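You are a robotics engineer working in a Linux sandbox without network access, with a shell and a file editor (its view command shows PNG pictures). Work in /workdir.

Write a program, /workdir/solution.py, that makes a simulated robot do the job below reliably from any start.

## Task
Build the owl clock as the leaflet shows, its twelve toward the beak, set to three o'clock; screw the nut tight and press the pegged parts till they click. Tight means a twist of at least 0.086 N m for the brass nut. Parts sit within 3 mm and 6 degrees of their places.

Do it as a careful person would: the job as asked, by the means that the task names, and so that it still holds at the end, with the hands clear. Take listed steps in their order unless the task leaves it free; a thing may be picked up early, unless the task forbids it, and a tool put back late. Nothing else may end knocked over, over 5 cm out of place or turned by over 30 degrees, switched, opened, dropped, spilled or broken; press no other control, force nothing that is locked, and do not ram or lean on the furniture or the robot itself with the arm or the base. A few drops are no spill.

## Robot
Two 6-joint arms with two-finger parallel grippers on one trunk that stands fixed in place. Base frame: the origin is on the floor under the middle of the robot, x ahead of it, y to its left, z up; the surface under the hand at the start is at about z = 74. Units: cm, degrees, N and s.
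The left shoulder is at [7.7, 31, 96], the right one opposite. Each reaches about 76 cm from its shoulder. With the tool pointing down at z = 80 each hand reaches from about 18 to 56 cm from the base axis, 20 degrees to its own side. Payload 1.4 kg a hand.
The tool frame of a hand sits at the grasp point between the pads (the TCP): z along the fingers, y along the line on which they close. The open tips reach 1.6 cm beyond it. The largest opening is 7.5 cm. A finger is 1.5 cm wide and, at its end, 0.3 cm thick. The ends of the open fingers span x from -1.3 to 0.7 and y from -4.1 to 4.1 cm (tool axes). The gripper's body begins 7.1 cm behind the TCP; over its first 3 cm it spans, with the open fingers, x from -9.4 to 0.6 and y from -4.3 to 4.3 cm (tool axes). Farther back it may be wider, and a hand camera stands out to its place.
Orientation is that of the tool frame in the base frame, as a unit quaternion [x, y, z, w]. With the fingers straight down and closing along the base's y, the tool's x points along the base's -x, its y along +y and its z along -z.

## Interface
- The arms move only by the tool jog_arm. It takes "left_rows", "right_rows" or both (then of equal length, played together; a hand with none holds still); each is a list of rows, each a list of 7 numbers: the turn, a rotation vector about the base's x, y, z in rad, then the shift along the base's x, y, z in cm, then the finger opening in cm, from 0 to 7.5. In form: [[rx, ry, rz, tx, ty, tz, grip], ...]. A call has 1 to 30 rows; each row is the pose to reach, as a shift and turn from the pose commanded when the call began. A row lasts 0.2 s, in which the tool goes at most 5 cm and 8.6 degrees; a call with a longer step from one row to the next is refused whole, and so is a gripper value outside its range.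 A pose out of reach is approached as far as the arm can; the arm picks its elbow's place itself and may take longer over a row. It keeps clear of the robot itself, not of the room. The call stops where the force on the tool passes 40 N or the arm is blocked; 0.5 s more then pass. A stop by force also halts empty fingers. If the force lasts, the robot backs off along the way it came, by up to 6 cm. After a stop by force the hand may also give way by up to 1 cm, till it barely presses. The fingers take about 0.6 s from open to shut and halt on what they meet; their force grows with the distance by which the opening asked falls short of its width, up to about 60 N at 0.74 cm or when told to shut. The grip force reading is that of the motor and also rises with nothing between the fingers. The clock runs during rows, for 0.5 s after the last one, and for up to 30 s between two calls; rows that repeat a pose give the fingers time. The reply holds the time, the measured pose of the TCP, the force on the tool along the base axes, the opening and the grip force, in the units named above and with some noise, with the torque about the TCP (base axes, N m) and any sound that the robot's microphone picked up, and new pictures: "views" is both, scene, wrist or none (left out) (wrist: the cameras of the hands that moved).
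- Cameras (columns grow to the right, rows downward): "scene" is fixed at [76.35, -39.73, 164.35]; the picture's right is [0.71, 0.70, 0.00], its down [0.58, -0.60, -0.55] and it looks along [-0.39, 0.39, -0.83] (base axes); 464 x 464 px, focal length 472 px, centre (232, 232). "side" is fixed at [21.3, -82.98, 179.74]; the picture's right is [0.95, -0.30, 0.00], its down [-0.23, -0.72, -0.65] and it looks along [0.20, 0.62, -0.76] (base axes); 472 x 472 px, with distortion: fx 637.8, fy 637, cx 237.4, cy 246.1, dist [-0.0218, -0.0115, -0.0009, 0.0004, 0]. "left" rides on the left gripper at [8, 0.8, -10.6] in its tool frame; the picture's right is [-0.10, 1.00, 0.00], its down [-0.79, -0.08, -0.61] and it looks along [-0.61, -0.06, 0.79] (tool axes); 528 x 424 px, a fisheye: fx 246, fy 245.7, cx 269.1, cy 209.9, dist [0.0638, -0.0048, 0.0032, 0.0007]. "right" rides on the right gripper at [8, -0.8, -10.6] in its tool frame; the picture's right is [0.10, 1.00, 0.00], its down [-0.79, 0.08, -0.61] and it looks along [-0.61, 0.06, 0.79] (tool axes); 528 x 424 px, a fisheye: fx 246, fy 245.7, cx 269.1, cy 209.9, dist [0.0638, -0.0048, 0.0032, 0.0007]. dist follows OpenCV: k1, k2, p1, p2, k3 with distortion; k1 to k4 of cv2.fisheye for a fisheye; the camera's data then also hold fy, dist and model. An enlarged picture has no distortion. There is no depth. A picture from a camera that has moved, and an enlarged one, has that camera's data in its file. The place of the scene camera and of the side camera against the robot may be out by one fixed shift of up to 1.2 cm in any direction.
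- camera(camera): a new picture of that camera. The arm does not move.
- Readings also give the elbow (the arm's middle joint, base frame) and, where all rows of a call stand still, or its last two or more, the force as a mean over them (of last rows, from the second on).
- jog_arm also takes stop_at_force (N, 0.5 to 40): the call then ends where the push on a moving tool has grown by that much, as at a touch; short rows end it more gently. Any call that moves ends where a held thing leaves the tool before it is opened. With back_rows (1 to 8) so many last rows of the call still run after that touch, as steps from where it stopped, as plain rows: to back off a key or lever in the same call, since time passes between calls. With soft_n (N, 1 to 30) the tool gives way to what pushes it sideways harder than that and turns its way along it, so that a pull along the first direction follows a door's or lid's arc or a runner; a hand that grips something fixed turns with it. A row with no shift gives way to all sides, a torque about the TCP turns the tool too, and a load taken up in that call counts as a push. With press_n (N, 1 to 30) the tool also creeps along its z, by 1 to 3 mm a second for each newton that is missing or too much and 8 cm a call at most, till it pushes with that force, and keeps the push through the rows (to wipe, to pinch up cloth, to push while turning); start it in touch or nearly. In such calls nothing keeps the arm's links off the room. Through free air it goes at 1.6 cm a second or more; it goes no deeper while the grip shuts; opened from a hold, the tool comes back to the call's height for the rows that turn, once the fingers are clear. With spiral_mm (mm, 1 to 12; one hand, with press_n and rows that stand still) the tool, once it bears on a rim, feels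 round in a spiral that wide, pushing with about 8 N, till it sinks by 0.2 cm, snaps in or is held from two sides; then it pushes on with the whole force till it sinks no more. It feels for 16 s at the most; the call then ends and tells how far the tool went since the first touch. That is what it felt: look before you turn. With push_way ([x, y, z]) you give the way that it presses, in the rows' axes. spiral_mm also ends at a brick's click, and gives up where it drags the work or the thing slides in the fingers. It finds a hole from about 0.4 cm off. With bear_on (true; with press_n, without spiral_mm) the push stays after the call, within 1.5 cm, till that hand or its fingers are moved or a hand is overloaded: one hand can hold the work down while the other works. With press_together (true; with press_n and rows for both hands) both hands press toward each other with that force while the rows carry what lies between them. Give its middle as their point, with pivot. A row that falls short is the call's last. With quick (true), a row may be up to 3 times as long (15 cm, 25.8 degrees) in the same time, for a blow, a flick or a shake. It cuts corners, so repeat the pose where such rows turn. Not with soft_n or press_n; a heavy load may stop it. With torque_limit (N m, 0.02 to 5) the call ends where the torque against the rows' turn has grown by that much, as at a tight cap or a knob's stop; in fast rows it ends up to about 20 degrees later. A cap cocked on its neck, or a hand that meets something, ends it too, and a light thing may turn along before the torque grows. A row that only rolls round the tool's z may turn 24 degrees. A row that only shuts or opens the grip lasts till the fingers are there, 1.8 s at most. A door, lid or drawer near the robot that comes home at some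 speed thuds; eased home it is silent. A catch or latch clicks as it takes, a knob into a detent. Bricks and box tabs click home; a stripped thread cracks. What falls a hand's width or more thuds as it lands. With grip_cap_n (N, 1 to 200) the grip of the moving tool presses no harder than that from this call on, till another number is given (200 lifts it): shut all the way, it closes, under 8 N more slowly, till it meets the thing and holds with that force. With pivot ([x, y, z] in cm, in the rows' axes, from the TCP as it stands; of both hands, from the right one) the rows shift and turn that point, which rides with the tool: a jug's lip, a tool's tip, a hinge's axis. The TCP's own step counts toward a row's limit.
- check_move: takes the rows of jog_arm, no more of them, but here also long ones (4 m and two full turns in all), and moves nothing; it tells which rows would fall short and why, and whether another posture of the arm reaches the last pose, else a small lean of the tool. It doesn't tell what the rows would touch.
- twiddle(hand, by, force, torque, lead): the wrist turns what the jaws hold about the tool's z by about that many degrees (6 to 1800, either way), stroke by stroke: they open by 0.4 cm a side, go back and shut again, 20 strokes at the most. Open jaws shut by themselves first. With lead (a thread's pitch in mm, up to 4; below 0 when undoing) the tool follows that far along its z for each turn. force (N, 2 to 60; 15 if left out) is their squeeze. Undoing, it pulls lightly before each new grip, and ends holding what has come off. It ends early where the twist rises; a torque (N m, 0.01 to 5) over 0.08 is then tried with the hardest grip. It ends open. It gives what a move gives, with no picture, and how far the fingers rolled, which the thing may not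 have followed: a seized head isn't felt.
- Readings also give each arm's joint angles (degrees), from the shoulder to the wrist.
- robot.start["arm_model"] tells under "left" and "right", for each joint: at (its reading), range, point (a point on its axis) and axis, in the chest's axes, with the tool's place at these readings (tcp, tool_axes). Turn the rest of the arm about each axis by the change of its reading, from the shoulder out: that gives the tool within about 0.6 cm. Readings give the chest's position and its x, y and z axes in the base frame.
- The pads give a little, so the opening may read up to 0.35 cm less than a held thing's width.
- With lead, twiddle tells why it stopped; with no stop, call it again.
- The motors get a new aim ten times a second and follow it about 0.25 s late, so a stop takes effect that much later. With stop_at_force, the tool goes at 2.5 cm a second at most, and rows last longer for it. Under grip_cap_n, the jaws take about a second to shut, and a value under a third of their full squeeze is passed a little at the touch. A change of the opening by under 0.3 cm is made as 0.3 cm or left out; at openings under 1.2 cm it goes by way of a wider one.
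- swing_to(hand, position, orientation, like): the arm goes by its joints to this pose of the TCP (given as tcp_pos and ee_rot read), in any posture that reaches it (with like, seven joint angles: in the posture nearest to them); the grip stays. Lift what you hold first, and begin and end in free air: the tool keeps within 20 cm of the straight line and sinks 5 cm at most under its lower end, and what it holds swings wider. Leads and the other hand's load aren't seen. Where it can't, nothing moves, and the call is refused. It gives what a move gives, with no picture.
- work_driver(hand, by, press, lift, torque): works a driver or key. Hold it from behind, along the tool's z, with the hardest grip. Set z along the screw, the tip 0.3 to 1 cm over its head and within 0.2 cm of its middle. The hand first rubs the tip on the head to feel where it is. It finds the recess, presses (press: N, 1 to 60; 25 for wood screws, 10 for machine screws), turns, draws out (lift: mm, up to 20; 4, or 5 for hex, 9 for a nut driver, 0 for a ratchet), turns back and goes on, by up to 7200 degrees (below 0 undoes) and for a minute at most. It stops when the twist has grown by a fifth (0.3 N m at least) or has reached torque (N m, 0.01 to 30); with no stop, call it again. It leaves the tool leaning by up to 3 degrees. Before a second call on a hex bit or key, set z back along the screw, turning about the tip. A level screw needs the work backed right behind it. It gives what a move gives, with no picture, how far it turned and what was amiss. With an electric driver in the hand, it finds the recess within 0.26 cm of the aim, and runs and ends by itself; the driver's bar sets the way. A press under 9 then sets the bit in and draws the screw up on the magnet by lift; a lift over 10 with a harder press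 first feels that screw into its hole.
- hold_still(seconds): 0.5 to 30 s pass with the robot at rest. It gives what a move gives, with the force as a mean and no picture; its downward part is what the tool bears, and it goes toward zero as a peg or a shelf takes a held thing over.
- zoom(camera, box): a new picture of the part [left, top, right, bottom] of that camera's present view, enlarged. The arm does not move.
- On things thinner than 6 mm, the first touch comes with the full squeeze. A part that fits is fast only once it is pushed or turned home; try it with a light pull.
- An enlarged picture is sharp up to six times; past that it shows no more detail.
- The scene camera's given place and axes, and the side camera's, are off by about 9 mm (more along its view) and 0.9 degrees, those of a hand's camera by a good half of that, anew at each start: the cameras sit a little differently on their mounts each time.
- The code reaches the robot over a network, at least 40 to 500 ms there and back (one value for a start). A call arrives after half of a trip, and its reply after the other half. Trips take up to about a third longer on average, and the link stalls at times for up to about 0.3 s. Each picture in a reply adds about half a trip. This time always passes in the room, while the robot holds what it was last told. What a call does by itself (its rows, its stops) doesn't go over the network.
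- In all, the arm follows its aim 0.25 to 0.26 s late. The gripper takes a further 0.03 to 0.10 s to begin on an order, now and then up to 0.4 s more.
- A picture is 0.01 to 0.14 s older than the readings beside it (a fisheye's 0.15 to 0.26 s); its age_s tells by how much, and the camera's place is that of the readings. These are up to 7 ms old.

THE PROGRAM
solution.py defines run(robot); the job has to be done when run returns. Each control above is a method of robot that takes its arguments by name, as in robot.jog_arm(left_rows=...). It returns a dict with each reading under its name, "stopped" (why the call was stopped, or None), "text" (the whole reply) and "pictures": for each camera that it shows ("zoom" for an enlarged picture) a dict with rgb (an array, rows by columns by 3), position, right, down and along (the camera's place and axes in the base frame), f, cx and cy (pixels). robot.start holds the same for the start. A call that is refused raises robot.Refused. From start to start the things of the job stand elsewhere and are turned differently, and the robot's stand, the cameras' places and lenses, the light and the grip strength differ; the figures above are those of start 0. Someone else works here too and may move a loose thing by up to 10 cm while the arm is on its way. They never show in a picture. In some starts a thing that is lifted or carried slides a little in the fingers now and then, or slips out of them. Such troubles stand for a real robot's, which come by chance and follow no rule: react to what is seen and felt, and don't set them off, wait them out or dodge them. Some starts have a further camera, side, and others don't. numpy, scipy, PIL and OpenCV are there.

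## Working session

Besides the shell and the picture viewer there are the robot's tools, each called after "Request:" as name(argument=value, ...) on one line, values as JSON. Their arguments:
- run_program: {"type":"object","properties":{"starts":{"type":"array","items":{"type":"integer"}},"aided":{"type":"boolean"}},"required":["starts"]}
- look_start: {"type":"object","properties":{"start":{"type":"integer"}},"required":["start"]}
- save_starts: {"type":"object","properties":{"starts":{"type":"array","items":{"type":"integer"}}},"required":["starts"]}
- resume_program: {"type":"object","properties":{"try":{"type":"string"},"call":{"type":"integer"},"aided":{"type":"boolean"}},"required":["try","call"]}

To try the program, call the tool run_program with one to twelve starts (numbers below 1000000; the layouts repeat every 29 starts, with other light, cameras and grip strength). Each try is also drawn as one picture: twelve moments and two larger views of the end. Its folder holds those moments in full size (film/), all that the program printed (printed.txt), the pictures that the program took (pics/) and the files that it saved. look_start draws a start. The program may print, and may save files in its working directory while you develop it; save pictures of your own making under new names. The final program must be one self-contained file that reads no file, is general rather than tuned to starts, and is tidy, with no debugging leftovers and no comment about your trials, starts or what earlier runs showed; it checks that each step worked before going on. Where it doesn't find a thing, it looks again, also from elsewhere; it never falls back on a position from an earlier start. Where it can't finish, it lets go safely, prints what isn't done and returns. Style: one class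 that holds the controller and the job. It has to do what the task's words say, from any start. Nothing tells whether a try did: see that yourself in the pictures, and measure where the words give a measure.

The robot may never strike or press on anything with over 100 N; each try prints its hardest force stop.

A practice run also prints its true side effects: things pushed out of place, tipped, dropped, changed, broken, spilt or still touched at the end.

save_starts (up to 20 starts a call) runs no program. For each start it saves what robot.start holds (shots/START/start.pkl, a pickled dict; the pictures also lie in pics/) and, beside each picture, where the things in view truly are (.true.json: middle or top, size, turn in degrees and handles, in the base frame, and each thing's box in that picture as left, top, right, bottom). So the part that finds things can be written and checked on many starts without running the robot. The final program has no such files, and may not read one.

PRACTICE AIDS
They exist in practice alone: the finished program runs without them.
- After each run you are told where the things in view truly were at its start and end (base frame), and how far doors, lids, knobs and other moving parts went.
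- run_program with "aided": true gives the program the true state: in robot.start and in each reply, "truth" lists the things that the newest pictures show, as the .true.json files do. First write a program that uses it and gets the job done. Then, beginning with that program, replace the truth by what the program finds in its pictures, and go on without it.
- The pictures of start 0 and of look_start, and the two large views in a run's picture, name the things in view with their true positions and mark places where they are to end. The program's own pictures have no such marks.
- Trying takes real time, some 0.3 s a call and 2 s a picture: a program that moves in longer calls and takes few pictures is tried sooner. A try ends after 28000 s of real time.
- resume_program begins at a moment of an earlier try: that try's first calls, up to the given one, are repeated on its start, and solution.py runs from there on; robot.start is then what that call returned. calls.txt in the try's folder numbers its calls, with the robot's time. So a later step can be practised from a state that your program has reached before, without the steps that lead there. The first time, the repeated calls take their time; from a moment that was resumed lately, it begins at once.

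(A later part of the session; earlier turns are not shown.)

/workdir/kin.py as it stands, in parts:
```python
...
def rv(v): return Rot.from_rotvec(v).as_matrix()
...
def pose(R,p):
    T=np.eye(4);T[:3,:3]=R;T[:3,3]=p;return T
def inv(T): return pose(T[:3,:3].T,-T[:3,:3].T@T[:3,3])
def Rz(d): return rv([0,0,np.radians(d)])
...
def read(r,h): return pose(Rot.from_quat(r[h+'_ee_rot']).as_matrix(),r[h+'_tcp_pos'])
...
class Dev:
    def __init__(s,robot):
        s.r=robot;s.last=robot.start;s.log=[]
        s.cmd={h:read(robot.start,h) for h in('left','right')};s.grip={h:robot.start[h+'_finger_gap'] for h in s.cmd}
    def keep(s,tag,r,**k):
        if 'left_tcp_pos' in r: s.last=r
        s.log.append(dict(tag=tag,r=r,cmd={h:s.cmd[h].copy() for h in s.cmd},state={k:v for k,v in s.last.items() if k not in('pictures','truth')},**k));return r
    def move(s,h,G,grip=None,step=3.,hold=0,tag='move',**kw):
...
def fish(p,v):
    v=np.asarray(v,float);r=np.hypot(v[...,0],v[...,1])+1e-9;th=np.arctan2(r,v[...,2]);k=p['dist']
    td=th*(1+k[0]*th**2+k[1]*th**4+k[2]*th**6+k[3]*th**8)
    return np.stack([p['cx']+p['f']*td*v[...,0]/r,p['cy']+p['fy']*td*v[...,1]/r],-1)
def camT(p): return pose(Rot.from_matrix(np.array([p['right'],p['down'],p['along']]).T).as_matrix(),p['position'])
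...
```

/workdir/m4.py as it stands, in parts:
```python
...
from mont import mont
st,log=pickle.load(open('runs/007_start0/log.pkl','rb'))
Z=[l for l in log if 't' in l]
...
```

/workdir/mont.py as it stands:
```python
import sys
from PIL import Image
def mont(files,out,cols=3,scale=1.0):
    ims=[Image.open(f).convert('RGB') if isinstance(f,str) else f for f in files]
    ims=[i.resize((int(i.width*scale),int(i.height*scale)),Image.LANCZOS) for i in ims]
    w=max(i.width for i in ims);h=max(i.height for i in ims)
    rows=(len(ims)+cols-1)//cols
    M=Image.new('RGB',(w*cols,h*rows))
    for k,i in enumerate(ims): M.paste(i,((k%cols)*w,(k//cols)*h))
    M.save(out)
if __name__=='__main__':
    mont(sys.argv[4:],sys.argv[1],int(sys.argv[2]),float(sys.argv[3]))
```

View /workdir/tmp/a.png

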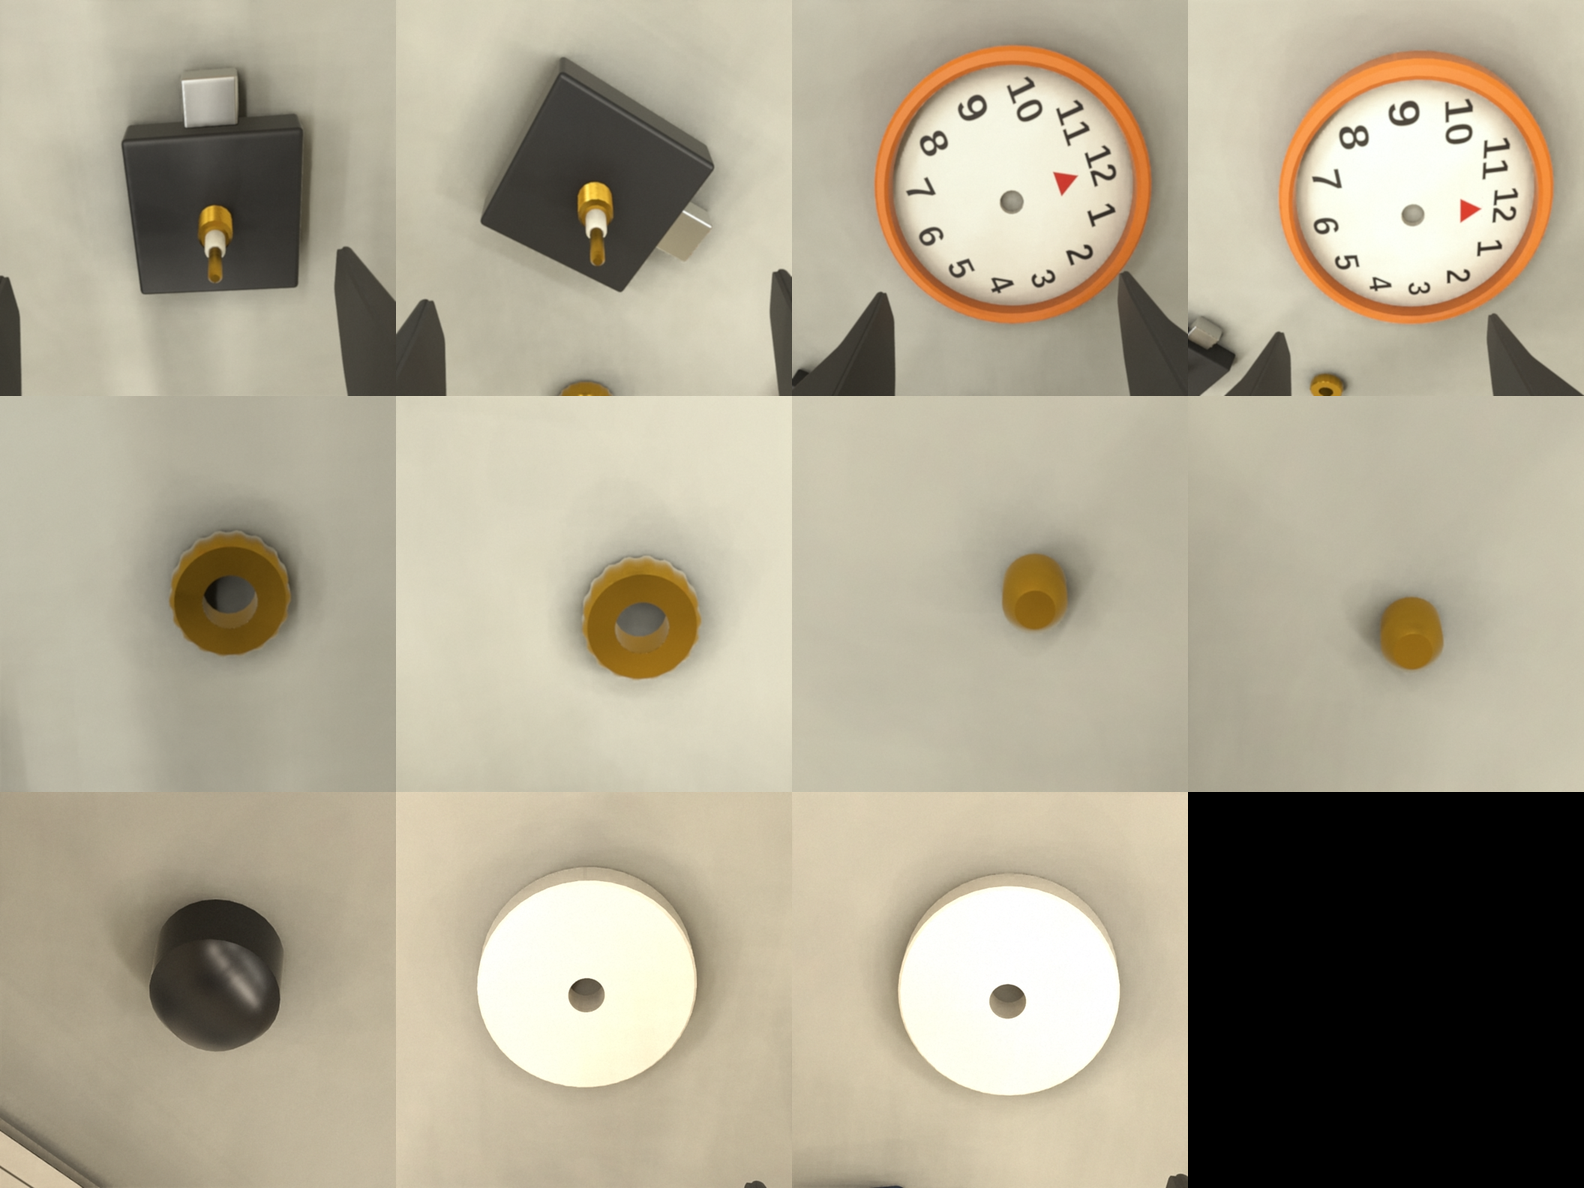

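```bash
cd /workdir; cat > vis.py <<'EOF'
from kin import *
import cv2
from types import SimpleNamespace as NS
from scipy.spatial import ConvexHull
def unit(v): return v/(np.linalg.norm(v,axis=-1,keepdims=True)+1e-12)
def put(T,X): return np.asarray(X,float)@T[:3,:3].T+T[:3,3]
def flat(x,y,z=0.,yaw=0.): return pose(Rz(yaw),[x,y,z])
def oval(x,y,a,b=None,n=32):
    t=(np.arange(n)+.5)*2*np.pi/n;k=2/(1+np.cos(np.pi/n))
    return np.c_[x+a*k*np.cos(t),y+(b or a)*k*np.sin(t)]
def box(x,y,a,b=None):
    return np.array([[1,1],[-1,1],[-1,-1],[1,-1]])*[a,b or a]+[x,y]
def hull(*outlines):
    P=np.vstack(outlines);return P[ConvexHull(P).vertices]
def solid(colour,outline,*levels,crease=False,pitch=.2):
    """levels: z or (z,scale)"""
    outline=np.asarray(outline,float);mid=(outline.max(0)+outline.min(0))/2
    levels=[l if isinstance(l,tuple) else (l,1.) for l in levels]
    V=np.array([np.c_[mid+(outline-mid)*k,np.full(len(outline),z)] for z,k in levels])
    W=np.roll(V,-1,1)
    side=unit(np.cross(W[:-1]-V[:-1],V[1:]-V[:-1]));up=np.zeros_like(side[:1])+[0,0,1]
    faces=np.concatenate([-up,side,up])
    top=np.zeros(V.shape[:2],bool);top[-1]=True
    a=np.vstack([V.reshape(-1,3),V[:-1].reshape(-1,3)]);b=np.vstack([W.reshape(-1,3),V[1:].reshape(-1,3)])
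    n1=np.vstack([faces[:-1].reshape(-1,3),side.reshape(-1,3)]);n2=np.vstack([faces[1:].reshape(-1,3),np.roll(side,1,1).reshape(-1,3)])
    top=np.r_[top.ravel(),np.zeros(len(a)-top.size,bool)]
    cnt=np.ceil(np.linalg.norm(b-a,axis=1)/pitch).astype(int).clip(1);i=np.repeat(np.arange(len(a)),cnt)
    fr=(np.concatenate([np.arange(c) for c in cnt])+.5)/cnt[i]
    N=np.vstack([side.reshape(-1,3),[[0,0,-1],[0,0,1]]]);O=np.vstack([V[:-1].reshape(-1,3),V[0,:1],V[-1,:1]])
    V=V.reshape(-1,3);c=(V.max(0)+V.min(0))/2
    return NS(colour=colour,V=V,P=a[i]+(b-a)[i]*fr[:,None],along=unit(b-a)[i],n1=n1[i],n2=n2[i],top=top[i],crease=crease,hole=False,
              N=N,D=(N*O).sum(1),mid=c,radius=np.linalg.norm(V-c,axis=1).max())
def hole(colour,outline,z,pitch=.15):
    s=solid(colour,outline,z-.01,z,crease=True,pitch=pitch);s.hole=True;return s
def pierced(s,eye,X,margin,beyond=False):
    """which rays eye->X pass through the solid"""
    d=X-eye;L=np.linalg.norm(d,axis=1);u=d/L[:,None]
    near=np.linalg.norm(np.cross(u,s.mid-eye),axis=1)<s.radius+max(margin,0)*2
    out=np.zeros(len(X),bool)
    if not near.any():return out
    rate=u[near]@s.N.T;t=(s.D+margin-s.N@eye)/np.where(np.abs(rate)<1e-9,1e-9,rate)
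    t0=np.where(rate<0,t,0).max(1);t1=np.where(rate>=0,t,1e9).min(1)
    out[near]=(t0<t1)&(beyond|(t0<L[near]-2.5*max(margin,0)-.02))
    return out
def edges(model,T,others=(),margin=.08):
    """T: model in camera frame. others: (model,T,margin)"""
    eye=inv(T)[:3,3];out=[]
    for k,s in enumerate(model):
        if s.colour is None:continue
        v=eye-s.P;f1=(s.n1*v).sum(1)>0;f2=(s.n2*v).sum(1)>0
        use=(s.top&f2) if s.crease else (f1!=f2)
        idx=np.nonzero(use)[0]
        for o in model:
            if o is not s and not o.hole and len(idx):
                same=o.colour==s.colour and not s.hole
                idx=idx[~pierced(o,eye,s.P[idx],-.01 if s.hole and o.colour==s.colour else margin,same)]
        n=np.where((s.top&f2)[idx,None],s.n1[idx]*[1,1,0],s.n1[idx]+s.n2[idx])*(-1 if s.hole else 1)
        out.append((s.P[idx],s.along[idx],unit(n),np.full(len(idx),k),idx))
    P,A,N,K,I=[np.concatenate(x) for x in zip(*out)]
    keep=np.ones(len(P),bool)
    for m,To,mg in others:
        Ti=inv(To);X=put(Ti@T,P)
        for o in m:
            if not o.hole:keep&=~pierced(o,Ti[:3,3],X,mg)
    return NS(P=P[keep],A=A[keep],N=N[keep],K=K[keep],I=I[keep])
def project(p,v):
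    if p.get('model')=='fisheye':return fish(p,v)
    z=np.maximum(v[...,2:],1e-3);return v[...,:2]/z*p['f']+[p['cx'],p['cy']]
def rays(p,u):
    m=(np.asarray(u,float)-[p['cx'],p['cy']])/[p['f'],p.get('fy',p['f'])]
    if p.get('model')!='fisheye':return unit(np.concatenate([m,np.ones_like(m[...,:1])],-1))
    td=np.linalg.norm(m,axis=-1,keepdims=True)+1e-9;th=np.linspace(0,1.7,400);k=p['dist']
    th=np.interp(td,th*(1+k[0]*th**2+k[1]*th**4+k[2]*th**6+k[3]*th**8),th)
    return np.concatenate([m/td*np.sin(th),np.cos(th)],-1)
SHIFT=.5
def sample(img,u):
    u=(u-SHIFT).astype('f4');return cv2.remap(img,u[...,0],u[...,1],cv2.INTER_LINEAR,borderMode=cv2.BORDER_REPLICATE)
def tone(name,c):
    r,g,b=c[...,0],c[...,1],c[...,2]
    if name=='blue':return (b-r)/(r+b+300)*4
    if name in('wood','orange','yellow'):return (r-b)/(r+b+20)*2
    if name=='brass':return (g-b)/(g+b+20)*2
    if name=='red':return (r-g)/(r+g+20)*2
    if name=='dark':return -np.log(c.max(-1)+20)
    if name=='navy':return -np.log(g+20)*1.5
    if name=='white':return np.log(c.min(-1)+20)*2
    if name=='light':return np.log(c.max(-1)+20)
    if name=='brassdark':return -np.log(b+20)
def image(p):
    if 'img' not in p:p['img']=cv2.GaussianBlur(p['rgb'].astype('f4'),(0,0),.7)
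    return p['img']
def find_edges(p,model,T,E,reach,least=.15):
    X=put(T,E.P);u=project(p,X);R=T[:3,:3]
    t=unit(project(p,X+.01*E.A@R.T)-u);n=t[:,::-1]*[1,-1]
    n*=np.where(((project(p,X+.01*E.N@R.T)-u)*n).sum(1)<0,-1,1)[:,None]
    H,W=p['rgb'].shape[:2]
    ok=(u[:,0]>4)&(u[:,0]<W-4)&(u[:,1]>4)&(u[:,1]<H-4)&(X[:,2]>.3*np.linalg.norm(X,axis=1))
    u,t,n=u[ok],t[ok],n[ok];E=NS(**{k:v[ok] for k,v in vars(E).items()})
    if len(u)==0:E.u=u;E.n=n;E.w=E.d=np.zeros(0);return E
    pad=8;s=np.arange(-2*reach-pad,2*reach+pad+1)/2
    line=u[:,None]+s[None,:,None]*n[:,None];img=image(p)
    C=sum(sample(img,line+k*t[:,None]) for k in(-1,0,1))/3
    F=np.zeros(C.shape[:2])
    for k in np.unique(E.K):m=E.K==k;F[m]=tone(model[k].colour,C[m])
    drop=F[:,pad-3:-pad-3]-F[:,pad+3:-pad+3]
    j=(drop*np.exp(-.5*(s[pad:-pad]/(reach*.9))**2)).argmax(1);r=np.arange(len(u));best=drop[r,j];j=j+pad
    way=unit(C[r,j+4]-C[r,j-4]);G=np.zeros(F.shape);G[:,1:-1]=((C[:,2:]-C[:,:-2])*way[:,None]).sum(2)
    G=np.maximum(G,0)**2;d=s[j]
    for _ in range(3):
        w=G*np.exp(-.5*((s-d[:,None])/1.3)**2);d=(w*s).sum(1)/(w.sum(1)+1e-9)
    E.u=u+d[:,None]*n;E.n=n;E.d=d;E.w=np.clip(best/least-1,0,1)
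    return E
def nudge(T,x,about):
    R=rv(x[3:]);return T@pose(R,x[:3]+about-R@about)
def fit(p,model,T0,sig,others=(),reaches=(12,6,3,3),about=(0,0,0)):
    """sig: prior sigmas in model axes (cm, rad)"""
    about=np.array(about,float);x=np.zeros(6);sig=np.array(sig,float)
    for reach in reaches:
        T=nudge(T0,x,about);E=find_edges(p,model,T,edges(model,T,others),reach)
        if len(E.w)<4:return NS(T=T,E=E,score=0,count=0,rms=9,cov=np.diag(sig**2),r=E.w)
        def res(x):return((project(p,put(nudge(T0,x,about),E.P))-E.u)*E.n).sum(1)
        r=res(x);J=np.stack([(res(x+1e-4*e)-r)/1e-4 for e in np.eye(6)],1);dx=np.zeros(6)
        for scale in np.geomspace(reach*.7,max(.5,reach/7),6):
            w=E.w/(1+((r+J@dx)/scale)**2)**2/max(.6,scale)**2
            H=J.T@(J*w[:,None])+np.diag(sig**-2);dx=-np.linalg.solve(H,J.T@(w*r)+x/sig**2)
        x=x+dx
    r=res(x);good=(np.abs(r)<1.2)&(E.w>.5)
    return NS(T=nudge(T0,x,about),E=E,score=good.mean(),count=good.sum(),rms=np.sqrt((r[good]**2).mean()) if good.any() else 9,cov=np.linalg.inv(H),r=r,x=x)
def draw(p,f,scale=2,im=None):
    if im is None:im=cv2.resize(p['rgb'],None,fx=scale,fy=scale,interpolation=cv2.INTER_CUBIC)
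    for u,w,r in zip(project(p,put(f.T,f.E.P)),f.E.w,f.r):
        cv2.circle(im,tuple(int(v) for v in u*scale),1,(0,255,0) if w>.5 and abs(r)<1.2 else (255,0,0) if w>.5 else (255,0,255),-1)
    return im
EOF
cat > shapes.py <<'EOF'
from vis import *
def mirror(o):return o[::-1]*[-1,1]
def board(q):
    g=NS(**q);z=g.z
    ear=hull(oval(g.ex,g.ey,g.er,n=16),[[g.e1x,g.e1y],[g.e2x,g.e2y]])
    m=[solid('blue',o,0,z,crease=True,pitch=.5) for o in(oval(0,g.by,g.ba,g.bb,64),oval(0,g.hy,g.ha,g.hb,48),ear,mirror(ear))]
    for sx in(-1,1):
        for y in(g.w1,g.w2):m.append(solid('wood',oval(sx*g.wx,y,g.wr,n=12),z,z+g.wh1,(z+g.wh,g.wk)))
        m.append(solid('wood',box(sx*g.fx,g.fy,g.fr),z,z+g.fh1,(z+g.fh,g.fk)))
        m.append(solid('wood',oval(sx*g.ix,g.iy,g.ir,n=12),z,z+g.ih1,(z+g.ih,g.ik)))
        m.append(solid('wood',box(sx*(g.a+g.t),0,g.t,g.a),z,z+g.th,pitch=.4))
        m.append(solid('wood',box(sx*(g.a+2*g.t+g.gap)/2,g.a+g.t,(g.a+2*g.t-g.gap)/2,g.t),z,z+g.th,pitch=.4))
    m.append(solid('wood',box(0,-g.a-g.t,g.a+2*g.t,g.t),z,z+g.th,pitch=.4))
    m.append(solid('wood',box(0,g.ky,g.kr),z,z+g.kh1,(z+g.kh,g.kk)))
    return m
BOARD=dict(z=1.2,ex=8.2,ey=18.1,er=.4,e1x=8.85,e1y=12,e2x=4,e2y=15.4,by=0,ba=11.8,bb=10.5,hy=11,ha=9.2,hb=5.8,w1=2.6,w2=-1.2,wx=8.9,wr=.3,wh1=.5,wh=.85,wk=.7,
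 fx=3.45,fy=-8,fr=.35,fh1=.5,fh=.85,fk=.75,ix=3.65,iy=11.5,ir=.38,ih1=1.3,ih=1.7,ik=.8,a=2.7,t=.2,th=.6,gap=1.,ky=8.45,kr=.35,kh1=.5,kh=.85,kk=.75)
def finger(gap,pts):
    out=[]
    for s in(-1,1):
        P=np.array(pts,float);P[:,1]=s*(P[:,1]+gap/2);h=ConvexHull(P)
        out.append(NS(colour=None,hole=False,V=P,N=h.equations[:,:3],D=-h.equations[:,3],mid=P.mean(0),radius=np.linalg.norm(P-P.mean(0),axis=1).max()))
    return out
EOF
cat > m5.py <<'EOF'
from shapes import *
from PIL import Image,ImageDraw
from mont import mont
st,log=pickle.load(open('runs/007_start0/log.pkl','rb'))
F=[l for l in log if l['tag']=='finger' and 'box' in l]
L=[]
for l in (F[0],F[3],F[7],F[12]):
    p=l['r']['pictures']['zoom'];h=l['cam'];C=inv(read(l['state'],h))@camT(p);print(l['state'][h+'_finger_gap'],C[:3,3])
    # rectify on plane x=0.5 of the tool
    res=.015;ys=np.arange(-7,7,res);zs=np.arange(2.5,-5,-res);Y,Zz=np.meshgrid(ys,zs)
    a=sample(p['rgb'],project(p,put(inv(C),np.stack([Y*0+.5,Y,Zz],-1))))
    im=Image.fromarray((255*(a/255.)**.6).astype('u1'));d=ImageDraw.Draw(im)
    for y in range(-7,8):d.line([(y+7)/res,0,(y+7)/res,2000],fill='green');d.text(((y+7)/res+2,0),str(y),fill='red')
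    for z in range(-5,3):d.line([0,(2.5-z)/res,2000,(2.5-z)/res],fill='green');d.text((0,(2.5-z)/res),str(z),fill='red')
    L.append(im)
mont(L,'tmp/a.png',2,.85)
EOF
python3 m5.py
```

```text
7.5 [  7.955   0.862 -10.683]
1.99 [  7.985   0.876 -10.672]
7.5 [  7.945  -0.834 -10.606]
0.0 [  7.965  -0.855 -10.604]
```

View /workdir/tmp/a.png

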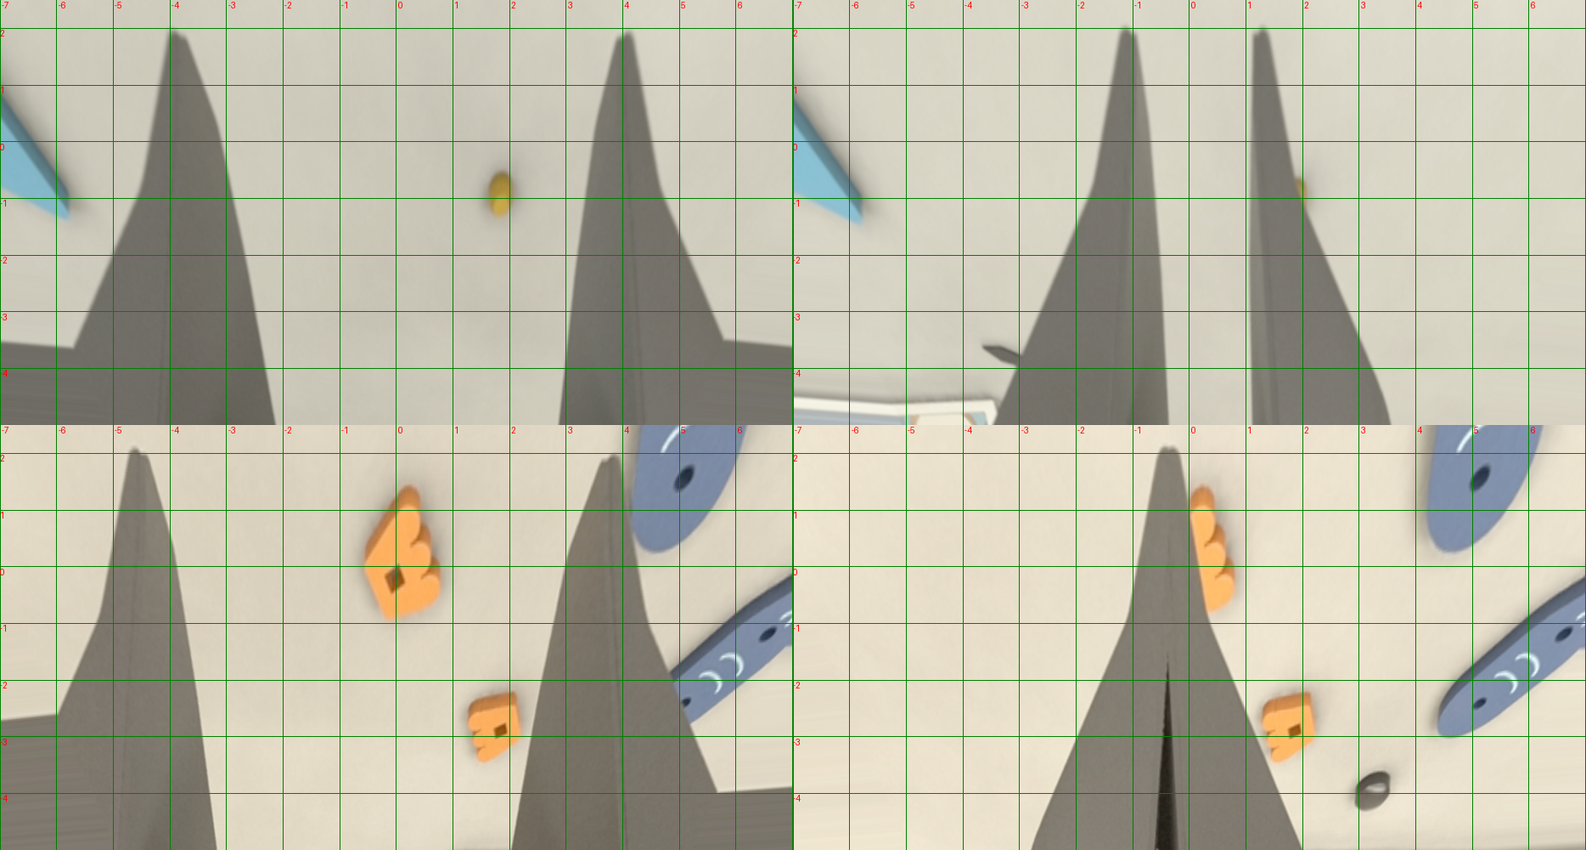

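```bash
cd /workdir; python3 - <<'EOF'
s=open('vis.py').read()
a=s.index('def hull(');b=s.index('def pierced')
s=s[:a]+'''def stack(outline,*levels):
    outline=np.asarray(outline,float);mid=(outline.max(0)+outline.min(0))/2
    levels=[l if isinstance(l,tuple) else (l,1.) for l in levels]
    return np.vstack([np.c_[mid+(outline-mid)*k,np.full(len(outline),z)] for z,k in levels])
LAZY=[False]
def solid(colour,V,crease=False,pitch=.2,hole=False):
    V=np.asarray(V,float)
    if LAZY[0]:return NS(V=V)
    h=ConvexHull(V);N=h.equations[:,:3]
    f=np.repeat(np.arange(len(N)),3);k=np.tile(np.arange(3),len(N));g=h.neighbors[f,k]
    keep=(f<g)&((N[f]*N[g]).sum(1)<.999999);f,k,g=f[keep],k[keep],g[keep]
    a,b=h.simplices[f,(k+1)%3],h.simplices[f,(k+2)%3]
    swap=N[f,2]>N[g,2];f,g=np.where(swap,g,f),np.where(swap,f,g)
    cnt=np.ceil(np.linalg.norm(V[b]-V[a],axis=1)/pitch).astype(int).clip(1);i=np.repeat(np.arange(len(a)),cnt)
    fr=(np.concatenate([np.arange(c) for c in cnt])+.5)/cnt[i]
    c=(V.max(0)+V.min(0))/2;eq=np.unique(h.equations.round(6),axis=0)
    return NS(colour=colour,V=V,P=V[a][i]+(V[b]-V[a])[i]*fr[:,None],along=unit(V[b]-V[a])[i],n1=N[f][i],n2=N[g][i],top=N[g][i,2]>.999,crease=crease or hole,hole=hole,
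              N=eq[:,:3],D=-eq[:,3],mid=c,radius=np.linalg.norm(V-c,axis=1).max(),a=a[i],b=b[i],fr=fr)
def hole(colour,outline,z,pitch=.15): return solid(colour,stack(outline,z-.01,z),pitch=pitch,hole=True)
'''+s[b:]
open('vis.py','w').write(s)
EOF
cat > shapes.py <<'EOF'
from vis import *
def mirror(o):return o[::-1]*[-1,1]
def board(q):
    g=NS(**q);z=g.z
    ear=np.vstack([oval(g.ex,g.ey,g.er,n=16),[[g.e1x,12],[g.e2x,15.4]]])
    m=[solid('blue',stack(o,0,z),crease=True,pitch=.5) for o in(oval(0,g.by,g.ba,g.bb,64),oval(0,g.hy,g.ha,g.hb,48),ear,mirror(ear))]
    for sx in(-1,1):
        for y in(g.w1,g.w2):m.append(solid('wood',stack(oval(sx*g.wx,y,g.wr,n=12),z,z+g.wh1,(z+g.wh,g.wk))))
        m.append(solid('wood',stack(box(sx*g.fx,g.fy,g.fr),z,z+g.fh1,(z+g.fh,g.fk))))
        m.append(solid('wood',stack(oval(sx*g.ix,g.iy,g.ir,n=12),z,z+g.ih1,(z+g.ih,g.ik))))
        m.append(solid('wood',stack(box(sx*(g.a+g.t),0,g.t,g.a),z,z+g.th),pitch=.4))
        m.append(solid('wood',stack(box(sx*(g.a+2*g.t+g.gap)/2,g.a+g.t,(g.a+2*g.t-g.gap)/2,g.t),z,z+g.th),pitch=.4))
    m.append(solid('wood',stack(box(0,-g.a-g.t,g.a+2*g.t,g.t),z,z+g.th),pitch=.4))
    m.append(solid('wood',stack(box(0,g.ky,g.fr),z,z+g.kh1,(z+g.kh,g.fk))))
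    return m
BOARD=dict(z=1.2,ex=8.2,ey=18.1,er=.4,e1x=8.85,e2x=4,by=0,ba=11.8,bb=10.5,hy=11,ha=9.2,hb=5.8,w1=2.6,w2=-1.2,wx=8.9,wr=.3,wh1=.5,wh=.85,wk=.7,
 fx=3.45,fy=-8,fr=.35,fh1=.5,fh=.85,fk=.75,ix=3.65,iy=11.5,ir=.38,ih1=1.3,ih=1.7,ik=.8,a=2.7,t=.2,th=.6,gap=1.,ky=8.45,kh1=.5,kh=.85)
def fingers(q,gap):
    g=NS(**q);out=[]
    knee=[[g.xd,0,g.zk],[g.xd,g.t1,g.zk],[g.xc,0,g.zk],[g.xc,g.t1*.5,g.zk]]
    tip=[[g.xb,g.y0,g.zt],[g.xb,g.t0,g.zt],[g.xa,g.y0,g.zt2],[g.xa,g.t0,g.zt2],[g.xm,0,g.zm]]+knee
    root=knee+[[.6,.2,-7],[g.xr,g.t2,-7],[g.xe,g.ye,-7],[-3,3,-7]]
    for s in(-1,1):
        for P,c in((tip,'dark'),(root,'dark')):
            P=np.array(P,float);P[:,1]=s*(P[:,1]+gap/2);out.append(solid(c,P,pitch=.1 if len(P)==9 else .4))
    return out
FING=dict(xa=-.2,xb=.4,zt=1.6,zt2=1.6,y0=0,t0=.25,xm=-.8,zm=1.,xc=-1.3,xd=.5,zk=-.9,t1=.7,xr=.6,t2=3.5,xe=-4.2,ye=.1)
BODY=[solid(None,stack(box(-4.4,0,5,5),-25,-7.1))]
def joint_fit(views,build,q,free,rounds=(10,5,3,3),verbose=True,qsig=.3):
    """views: NS(p,T0,sig,key,others,arg). Views with same key share nudges."""
    q=dict(q);q0=dict(q);keys={v.key:v.sig for v in views};X={k:np.zeros(6) for k in keys};ki={k:i for i,k in enumerate(keys)};nf=len(free)
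    for reach in rounds:
        A=[];cache={}
        for v in views:
            if v.arg not in cache:
                m=build(q,v.arg);LAZY[0]=True;dm=[build({**q,f:q[f]+1e-4},v.arg) for f in free];LAZY[0]=False
                cache[v.arg]=m,[np.stack([((o[k].V-s.V)[s.a]*(1-s.fr[:,None])+(o[k].V-s.V)[s.b]*s.fr[:,None]) for o in dm],1) if nf else None for k,s in enumerate(m)]
            m,dP=cache[v.arg];x=X[v.key];T=nudge(v.T0,x,np.zeros(3))
            E=find_edges(v.p,m,T,edges(m,T,v.others),reach);v.E=E
            if len(E.w)==0:continue
            def res(x,d=0):return((project(v.p,put(nudge(v.T0,x,np.zeros(3)),E.P+d))-E.u)*E.n).sum(1)
            r=res(x);J=np.zeros((len(r),nf+6))
            if nf:D=np.array([dP[k][i] for k,i in zip(E.K,E.I)])
            for j in range(nf):J[:,j]=(res(x,D[:,j])-r)/1e-4
            for j in range(6):J[:,nf+j]=(res(x+1e-4*np.eye(6)[j])-r)/1e-4
            A.append((np.r_[np.arange(nf),nf+6*ki[v.key]+np.arange(6)],J,r,E.w));v.r=r;v.T=T
        n=nf+6*len(keys);dx=np.zeros(n);sig=np.r_[np.full(nf,qsig),np.concatenate(list(keys.values()))];cur=np.r_[[q[f]-q0[f] for f in free],np.concatenate(list(X.values()))]
        for scale in np.geomspace(reach*.7,max(.6,reach/7),5):
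            H=np.diag(sig**-2.);b=cur/sig**2
            for idx,J,r,w in A:
                w=w/(1+((r+J@dx[idx])/scale)**2)**2/scale**2;H[np.ix_(idx,idx)]+=J.T@(J*w[:,None]);b[idx]+=J.T@(w*r)
            dx=-np.linalg.solve(H,b)
        for j,f in enumerate(free):q[f]+=dx[j]
        for k in keys:X[k]=X[k]+dx[nf+6*ki[k]:][:6]
        rr=np.concatenate([(r+J@dx[idx])[w>.5] for idx,J,r,w in A])
        if verbose:print(reach,len(rr),'med',np.median(np.abs(rr)).round(3),'inl',(np.abs(rr)<1).mean().round(3))
    if verbose:print({k:round(float(v),3) for k,v in q.items()})
    return q,X
EOF
cat > m6.py <<'EOF'
from shapes import *
from PIL import Image
from mont import mont
st,log=pickle.load(open('runs/007_start0/log.pkl','rb'))
V=[];sig=[.4,.4,.4,.008,.008,.008]
for l in log:
    if l['tag']=='finger':
        p=list(l['r']['pictures'].values())[0];h=l['cam'];C=inv(read(l['state'],h))@camT(p)
        if ('0'+h) not in [v.key for v in V]:C0=C
        V.append(NS(p=p,T0=inv(C0),sig=sig,key='0'+h,others=[(BODY,inv(C0),.5)],arg=l['state'][h+'_finger_gap']))
for s in range(1,15):
    S=pickle.load(open(f'shots/{s}/start.pkl','rb'))
    for h in('left','right'):
        p=S['pictures'][h];C=inv(read(S,h))@camT(p);V.append(NS(p=p,T0=inv(C),sig=sig,key=f'{s}{h}',others=[(BODY,inv(C),.5)],arg=S[h+'_finger_gap']))
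q,X=joint_fit(V,fingers,FING,[],(25,14,8))
for v in V:v.T0=nudge(v.T0,X[v.key],np.zeros(3))
X0=X
q,X=joint_fit(V,fingers,FING,list(FING),(10,6,4,3,3),qsig=.15)
A=np.array([X[k]+X0[k] for k in X]);A[:,3:]*=57.3;print(A.mean(0),A.std(0));print(A[:2])
mont([Image.fromarray(draw(v.p,v,1.5 if 'model' not in v.p else 3)[:800] if 'model' not in v.p else draw(v.p,v,3)[450:1000,400:1200]) for v in(V[1],V[7],V[30],V[35])],'tmp/a.png',2,.8)
EOF
time python3 m6.py
```

```text
25 8684 med 1.424 inl 0.34
14 8801 med 1.068 inl 0.471
8 8609 med 0.868 inl 0.54
{'xa': -0.2, 'xb': 0.4, 'zt': 1.6, 'zt2': 1.6, 'y0': 0.0, 't0': 0.25, 'xm': -0.8, 'zm': 1.0, 'xc': -1.3, 'xd': 0.5, 'zk': -0.9, 't1': 0.7, 'xr': 0.6, 't2': 3.5, 'xe': -4.2, 'ye': 0.1}
10 8669 med 0.17 inl 0.876
6 9254 med 0.132 inl 0.892
4 9352 med 0.125 inl 0.908
3 9284 med 0.12 inl 0.915
3 9376 med 0.121 inl 0.916
{'xa': -0.283, 'xb': 0.712, 'zt': 1.471, 'zt2': 1.508, 'y0': 0.01, 't0': 0.278, 'xm': -0.682, 'zm': 1.157, 'xc': -2.462, 'xd': 0.764, 'zk': -1.21, 't1': 0.753, 'xr': 0.893, 't2': 3.134, 'xe': -4.829, 'ye': -0.089}
[-0.148 -0.127  0.022 -0.003  0.851  0.033] [0.414 0.276 0.425 0.302 0.204 0.311]
[[-0.109  0.096  0.191  0.076  0.847  0.2  ]
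 [ 0.248 -0.424 -0.327 -0.249  1.131  0.262]]
real	0m5.207s
user	0m4.840s
sys	0m0.503s
```

View /workdir/tmp/a.png

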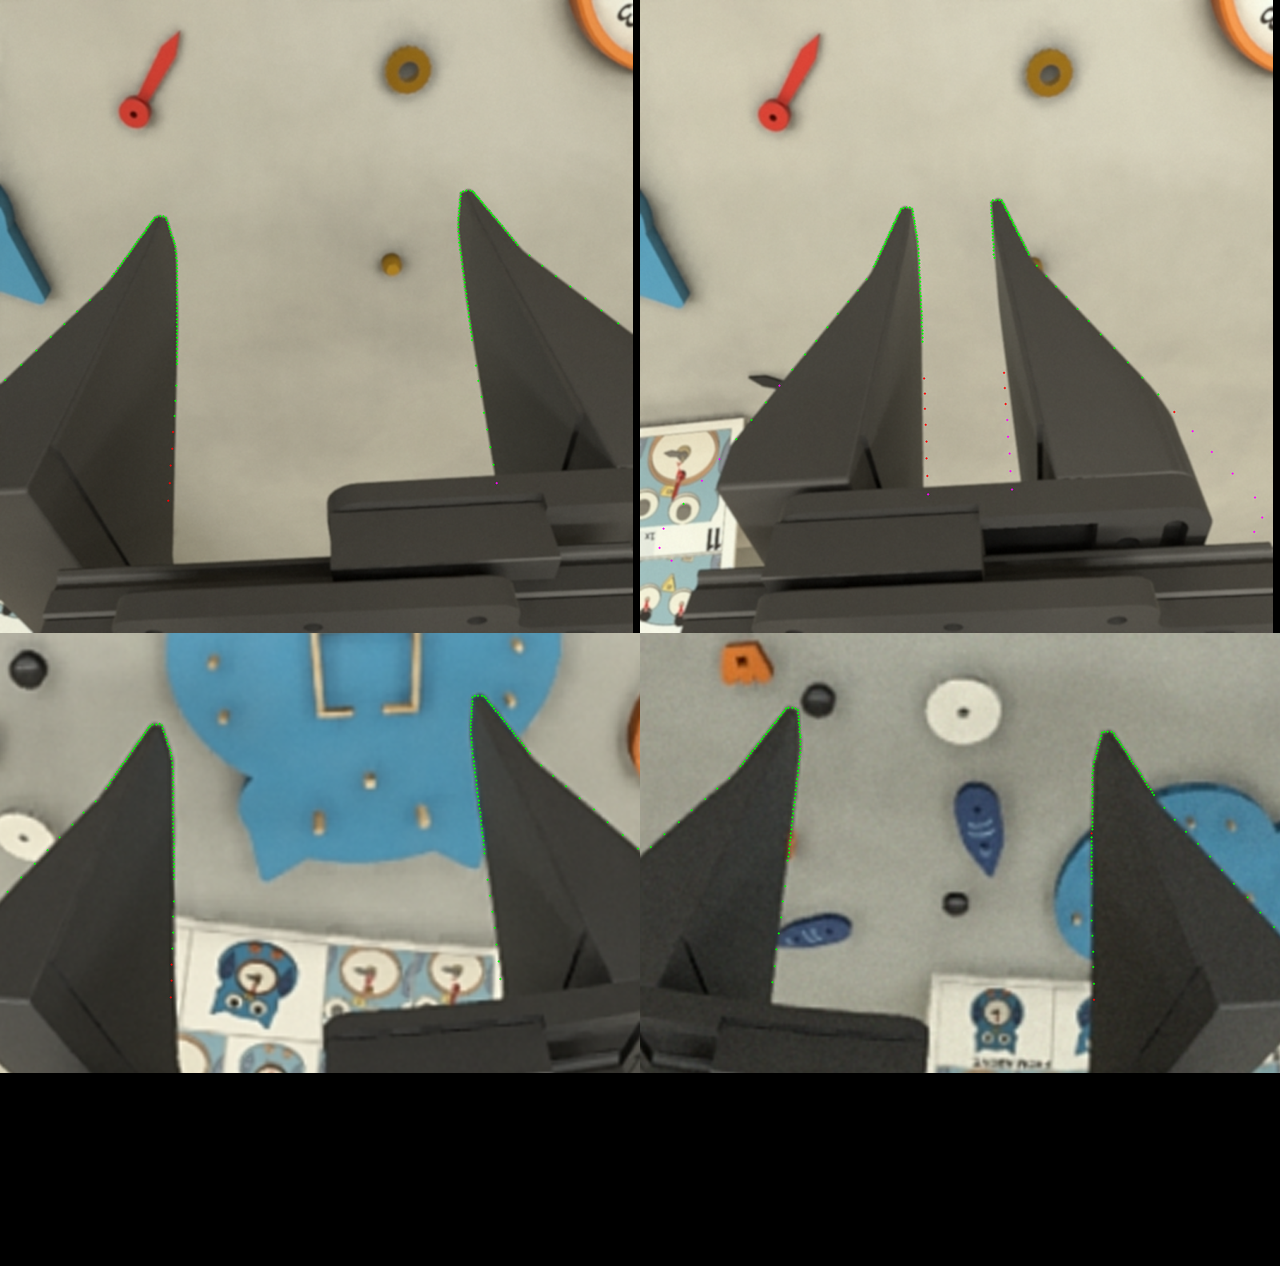

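```bash
cd /workdir; python3 - <<'EOF'
s=open('shapes.py').read()
s=s.replace("verbose=True,qsig=.3):","verbose=True,qsig=.3,X=None):").replace("X={k:np.zeros(6) for k in keys};","X=dict(X) if X else {k:np.zeros(6) for k in keys};")
open('shapes.py','w').write(s)
s=open('m6.py').read()
a=s.index('for v in V:v.T0')
s=s[:a]+'''
q,X=joint_fit(V,fingers,FING,list(FING),(10,6,4,3,3),qsig=.15,X=X)
q,X=joint_fit(V,fingers,q,list(FING),(3,3,3,3,3,3),qsig=.3,X=X)
A=np.array([X[k] for k in X]);A[:,3:]*=57.3;print(A.mean(0),A.std(0));print(A[:2])
pickle.dump((q,{h:inv(nudge([v for v in V if v.key=='0'+h][0].T0,X['0'+h],np.zeros(3))) for h in('left','right')}),open('tmp/fing.pkl','wb'))
'''
open('m6.py','w').write(s)
EOF
python3 m6.py | tail -5
cat > m7.py <<'EOF'
from shapes import *
from PIL import Image
from mont import mont
st,log=pickle.load(open('runs/007_start0/log.pkl','rb'))
FQ,MOUNT=pickle.load(open('tmp/fing.pkl','rb'))
B=flat(42.3,11.5,74,-82)@flat(0,-3.95);m=board(BOARD);hand=fingers(FQ,7.5)+BODY
V=[];k=0
for l in log:
    if l['tag']!='board':continue
    h=l['cam'];p=list(l['r']['pictures'].values())[0];C=read(l['state'],h)@MOUNT[h];oth=[(hand,inv(MOUNT[h]),.25)]
    if 'box' not in l:
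        k+=1;f=fit(p,m,inv(C)@B,[2,2,2,.08,.08,.08],oth,(24,16,10,6,3,3));T=f.T
        if f.score<.6:print(k,h,f.score)
    V.append(NS(p=p,T0=T,sig=[1,1,1,.05,.05,.05],key=k,others=oth,arg=0,l=l,h=h))
free=[f for f in BOARD if f not in('z','wx')]
q,X=joint_fit(V,lambda q,a:board(q),BOARD,free,(5,4,3,3,3))
out=[(v.h,v.l,inv(nudge(v.T0,X[v.key],np.zeros(3)))) for v in V if 'box' not in v.l]
pickle.dump((q,[(h,{k:x for k,x in l['state'].items()},l['cmd'][h],camT(l['r']['pictures'][h]),T) for h,l,T in out]),open('tmp/board.pkl','wb'))
for nm,sel in(('fish',lambda v:'box' not in v.l),('zoom',lambda v:'box' in v.l)):
    n=np.vstack([v.E.n[v.E.w>.5] for v in V if sel(v)]);r=np.concatenate([v.r[v.E.w>.5] for v in V if sel(v)]);g=abs(r)<1;print(nm,np.linalg.lstsq(np.c_[n,r*0+1][g],r[g])[0],r[g].std())
mont([Image.fromarray(draw(v.p,v,1.5)) for v in(V[2],V[3],V[50],V[51])],'tmp/a.png',2,1)
EOF
time python3 m7.py
```

```text
3 9471 med 0.106 inl 0.933
{'xa': -0.292, 'xb': 0.779, 'zt': 1.47, 'zt2': 1.508, 'y0': 0.009, 't0': 0.279, 'xm': -1.378, 'zm': 0.272, 'xc': -2.398, 'xd': 0.796, 'zk': -1.222, 't1': 0.753, 'xr': 0.864, 't2': 3.106, 'xe': -7.473, 'ye': 0.396}
[-0.196 -0.127  0.019  0.011  0.062  0.04 ] [0.414 0.276 0.424 0.316 0.221 0.316]
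[[-0.151  0.094  0.203  0.078 -0.016  0.183]
 [ 0.206 -0.423 -0.314 -0.25   0.252  0.277]]
5 35199 med 0.17 inl 0.944
4 35576 med 0.162 inl 0.949
3 35528 med 0.157 inl 0.954
3 35551 med 0.157 inl 0.954
3 35573 med 0.157 inl 0.954
{'z': 1.2, 'ex': 8.272, 'ey': 18.117, 'er': 0.438, 'e1x': 8.902, 'e2x': 3.862, 'by': 0.001, 'ba': 11.906, 'bb': 10.595, 'hy': 11.102, 'ha': 9.283, 'hb': 5.855, 'w1': 2.627, 'w2': -1.217, 'wx': 8.9, 'wr': 0.282, 'wh1': 0.677, 'wh': 0.9, 'wk': 0.798, 'fx': 3.442, 'fy': -8.184, 'fr': 0.344, 'fh1': 0.573, 'fh': 0.903, 'fk': 0.816, 'ix': 3.639, 'iy': 11.618, 'ir': 0.388, 'ih1': 1.514, 'ih': 1.724, 'ik': 0.808, 'a': 2.748, 't': 0.152, 'th': 0.64, 'gap': 0.93, 'ky': 8.389, 'kh1': 0.635, 'kh': 0.916}
fish [ 0.023 -0.005  0.047] 0.2795877122787645
zoom [-0.04  -0.006 -0.083] 0.30504483281171196
real	0m18.393s
user	0m18.842s
sys	0m0.460s
```

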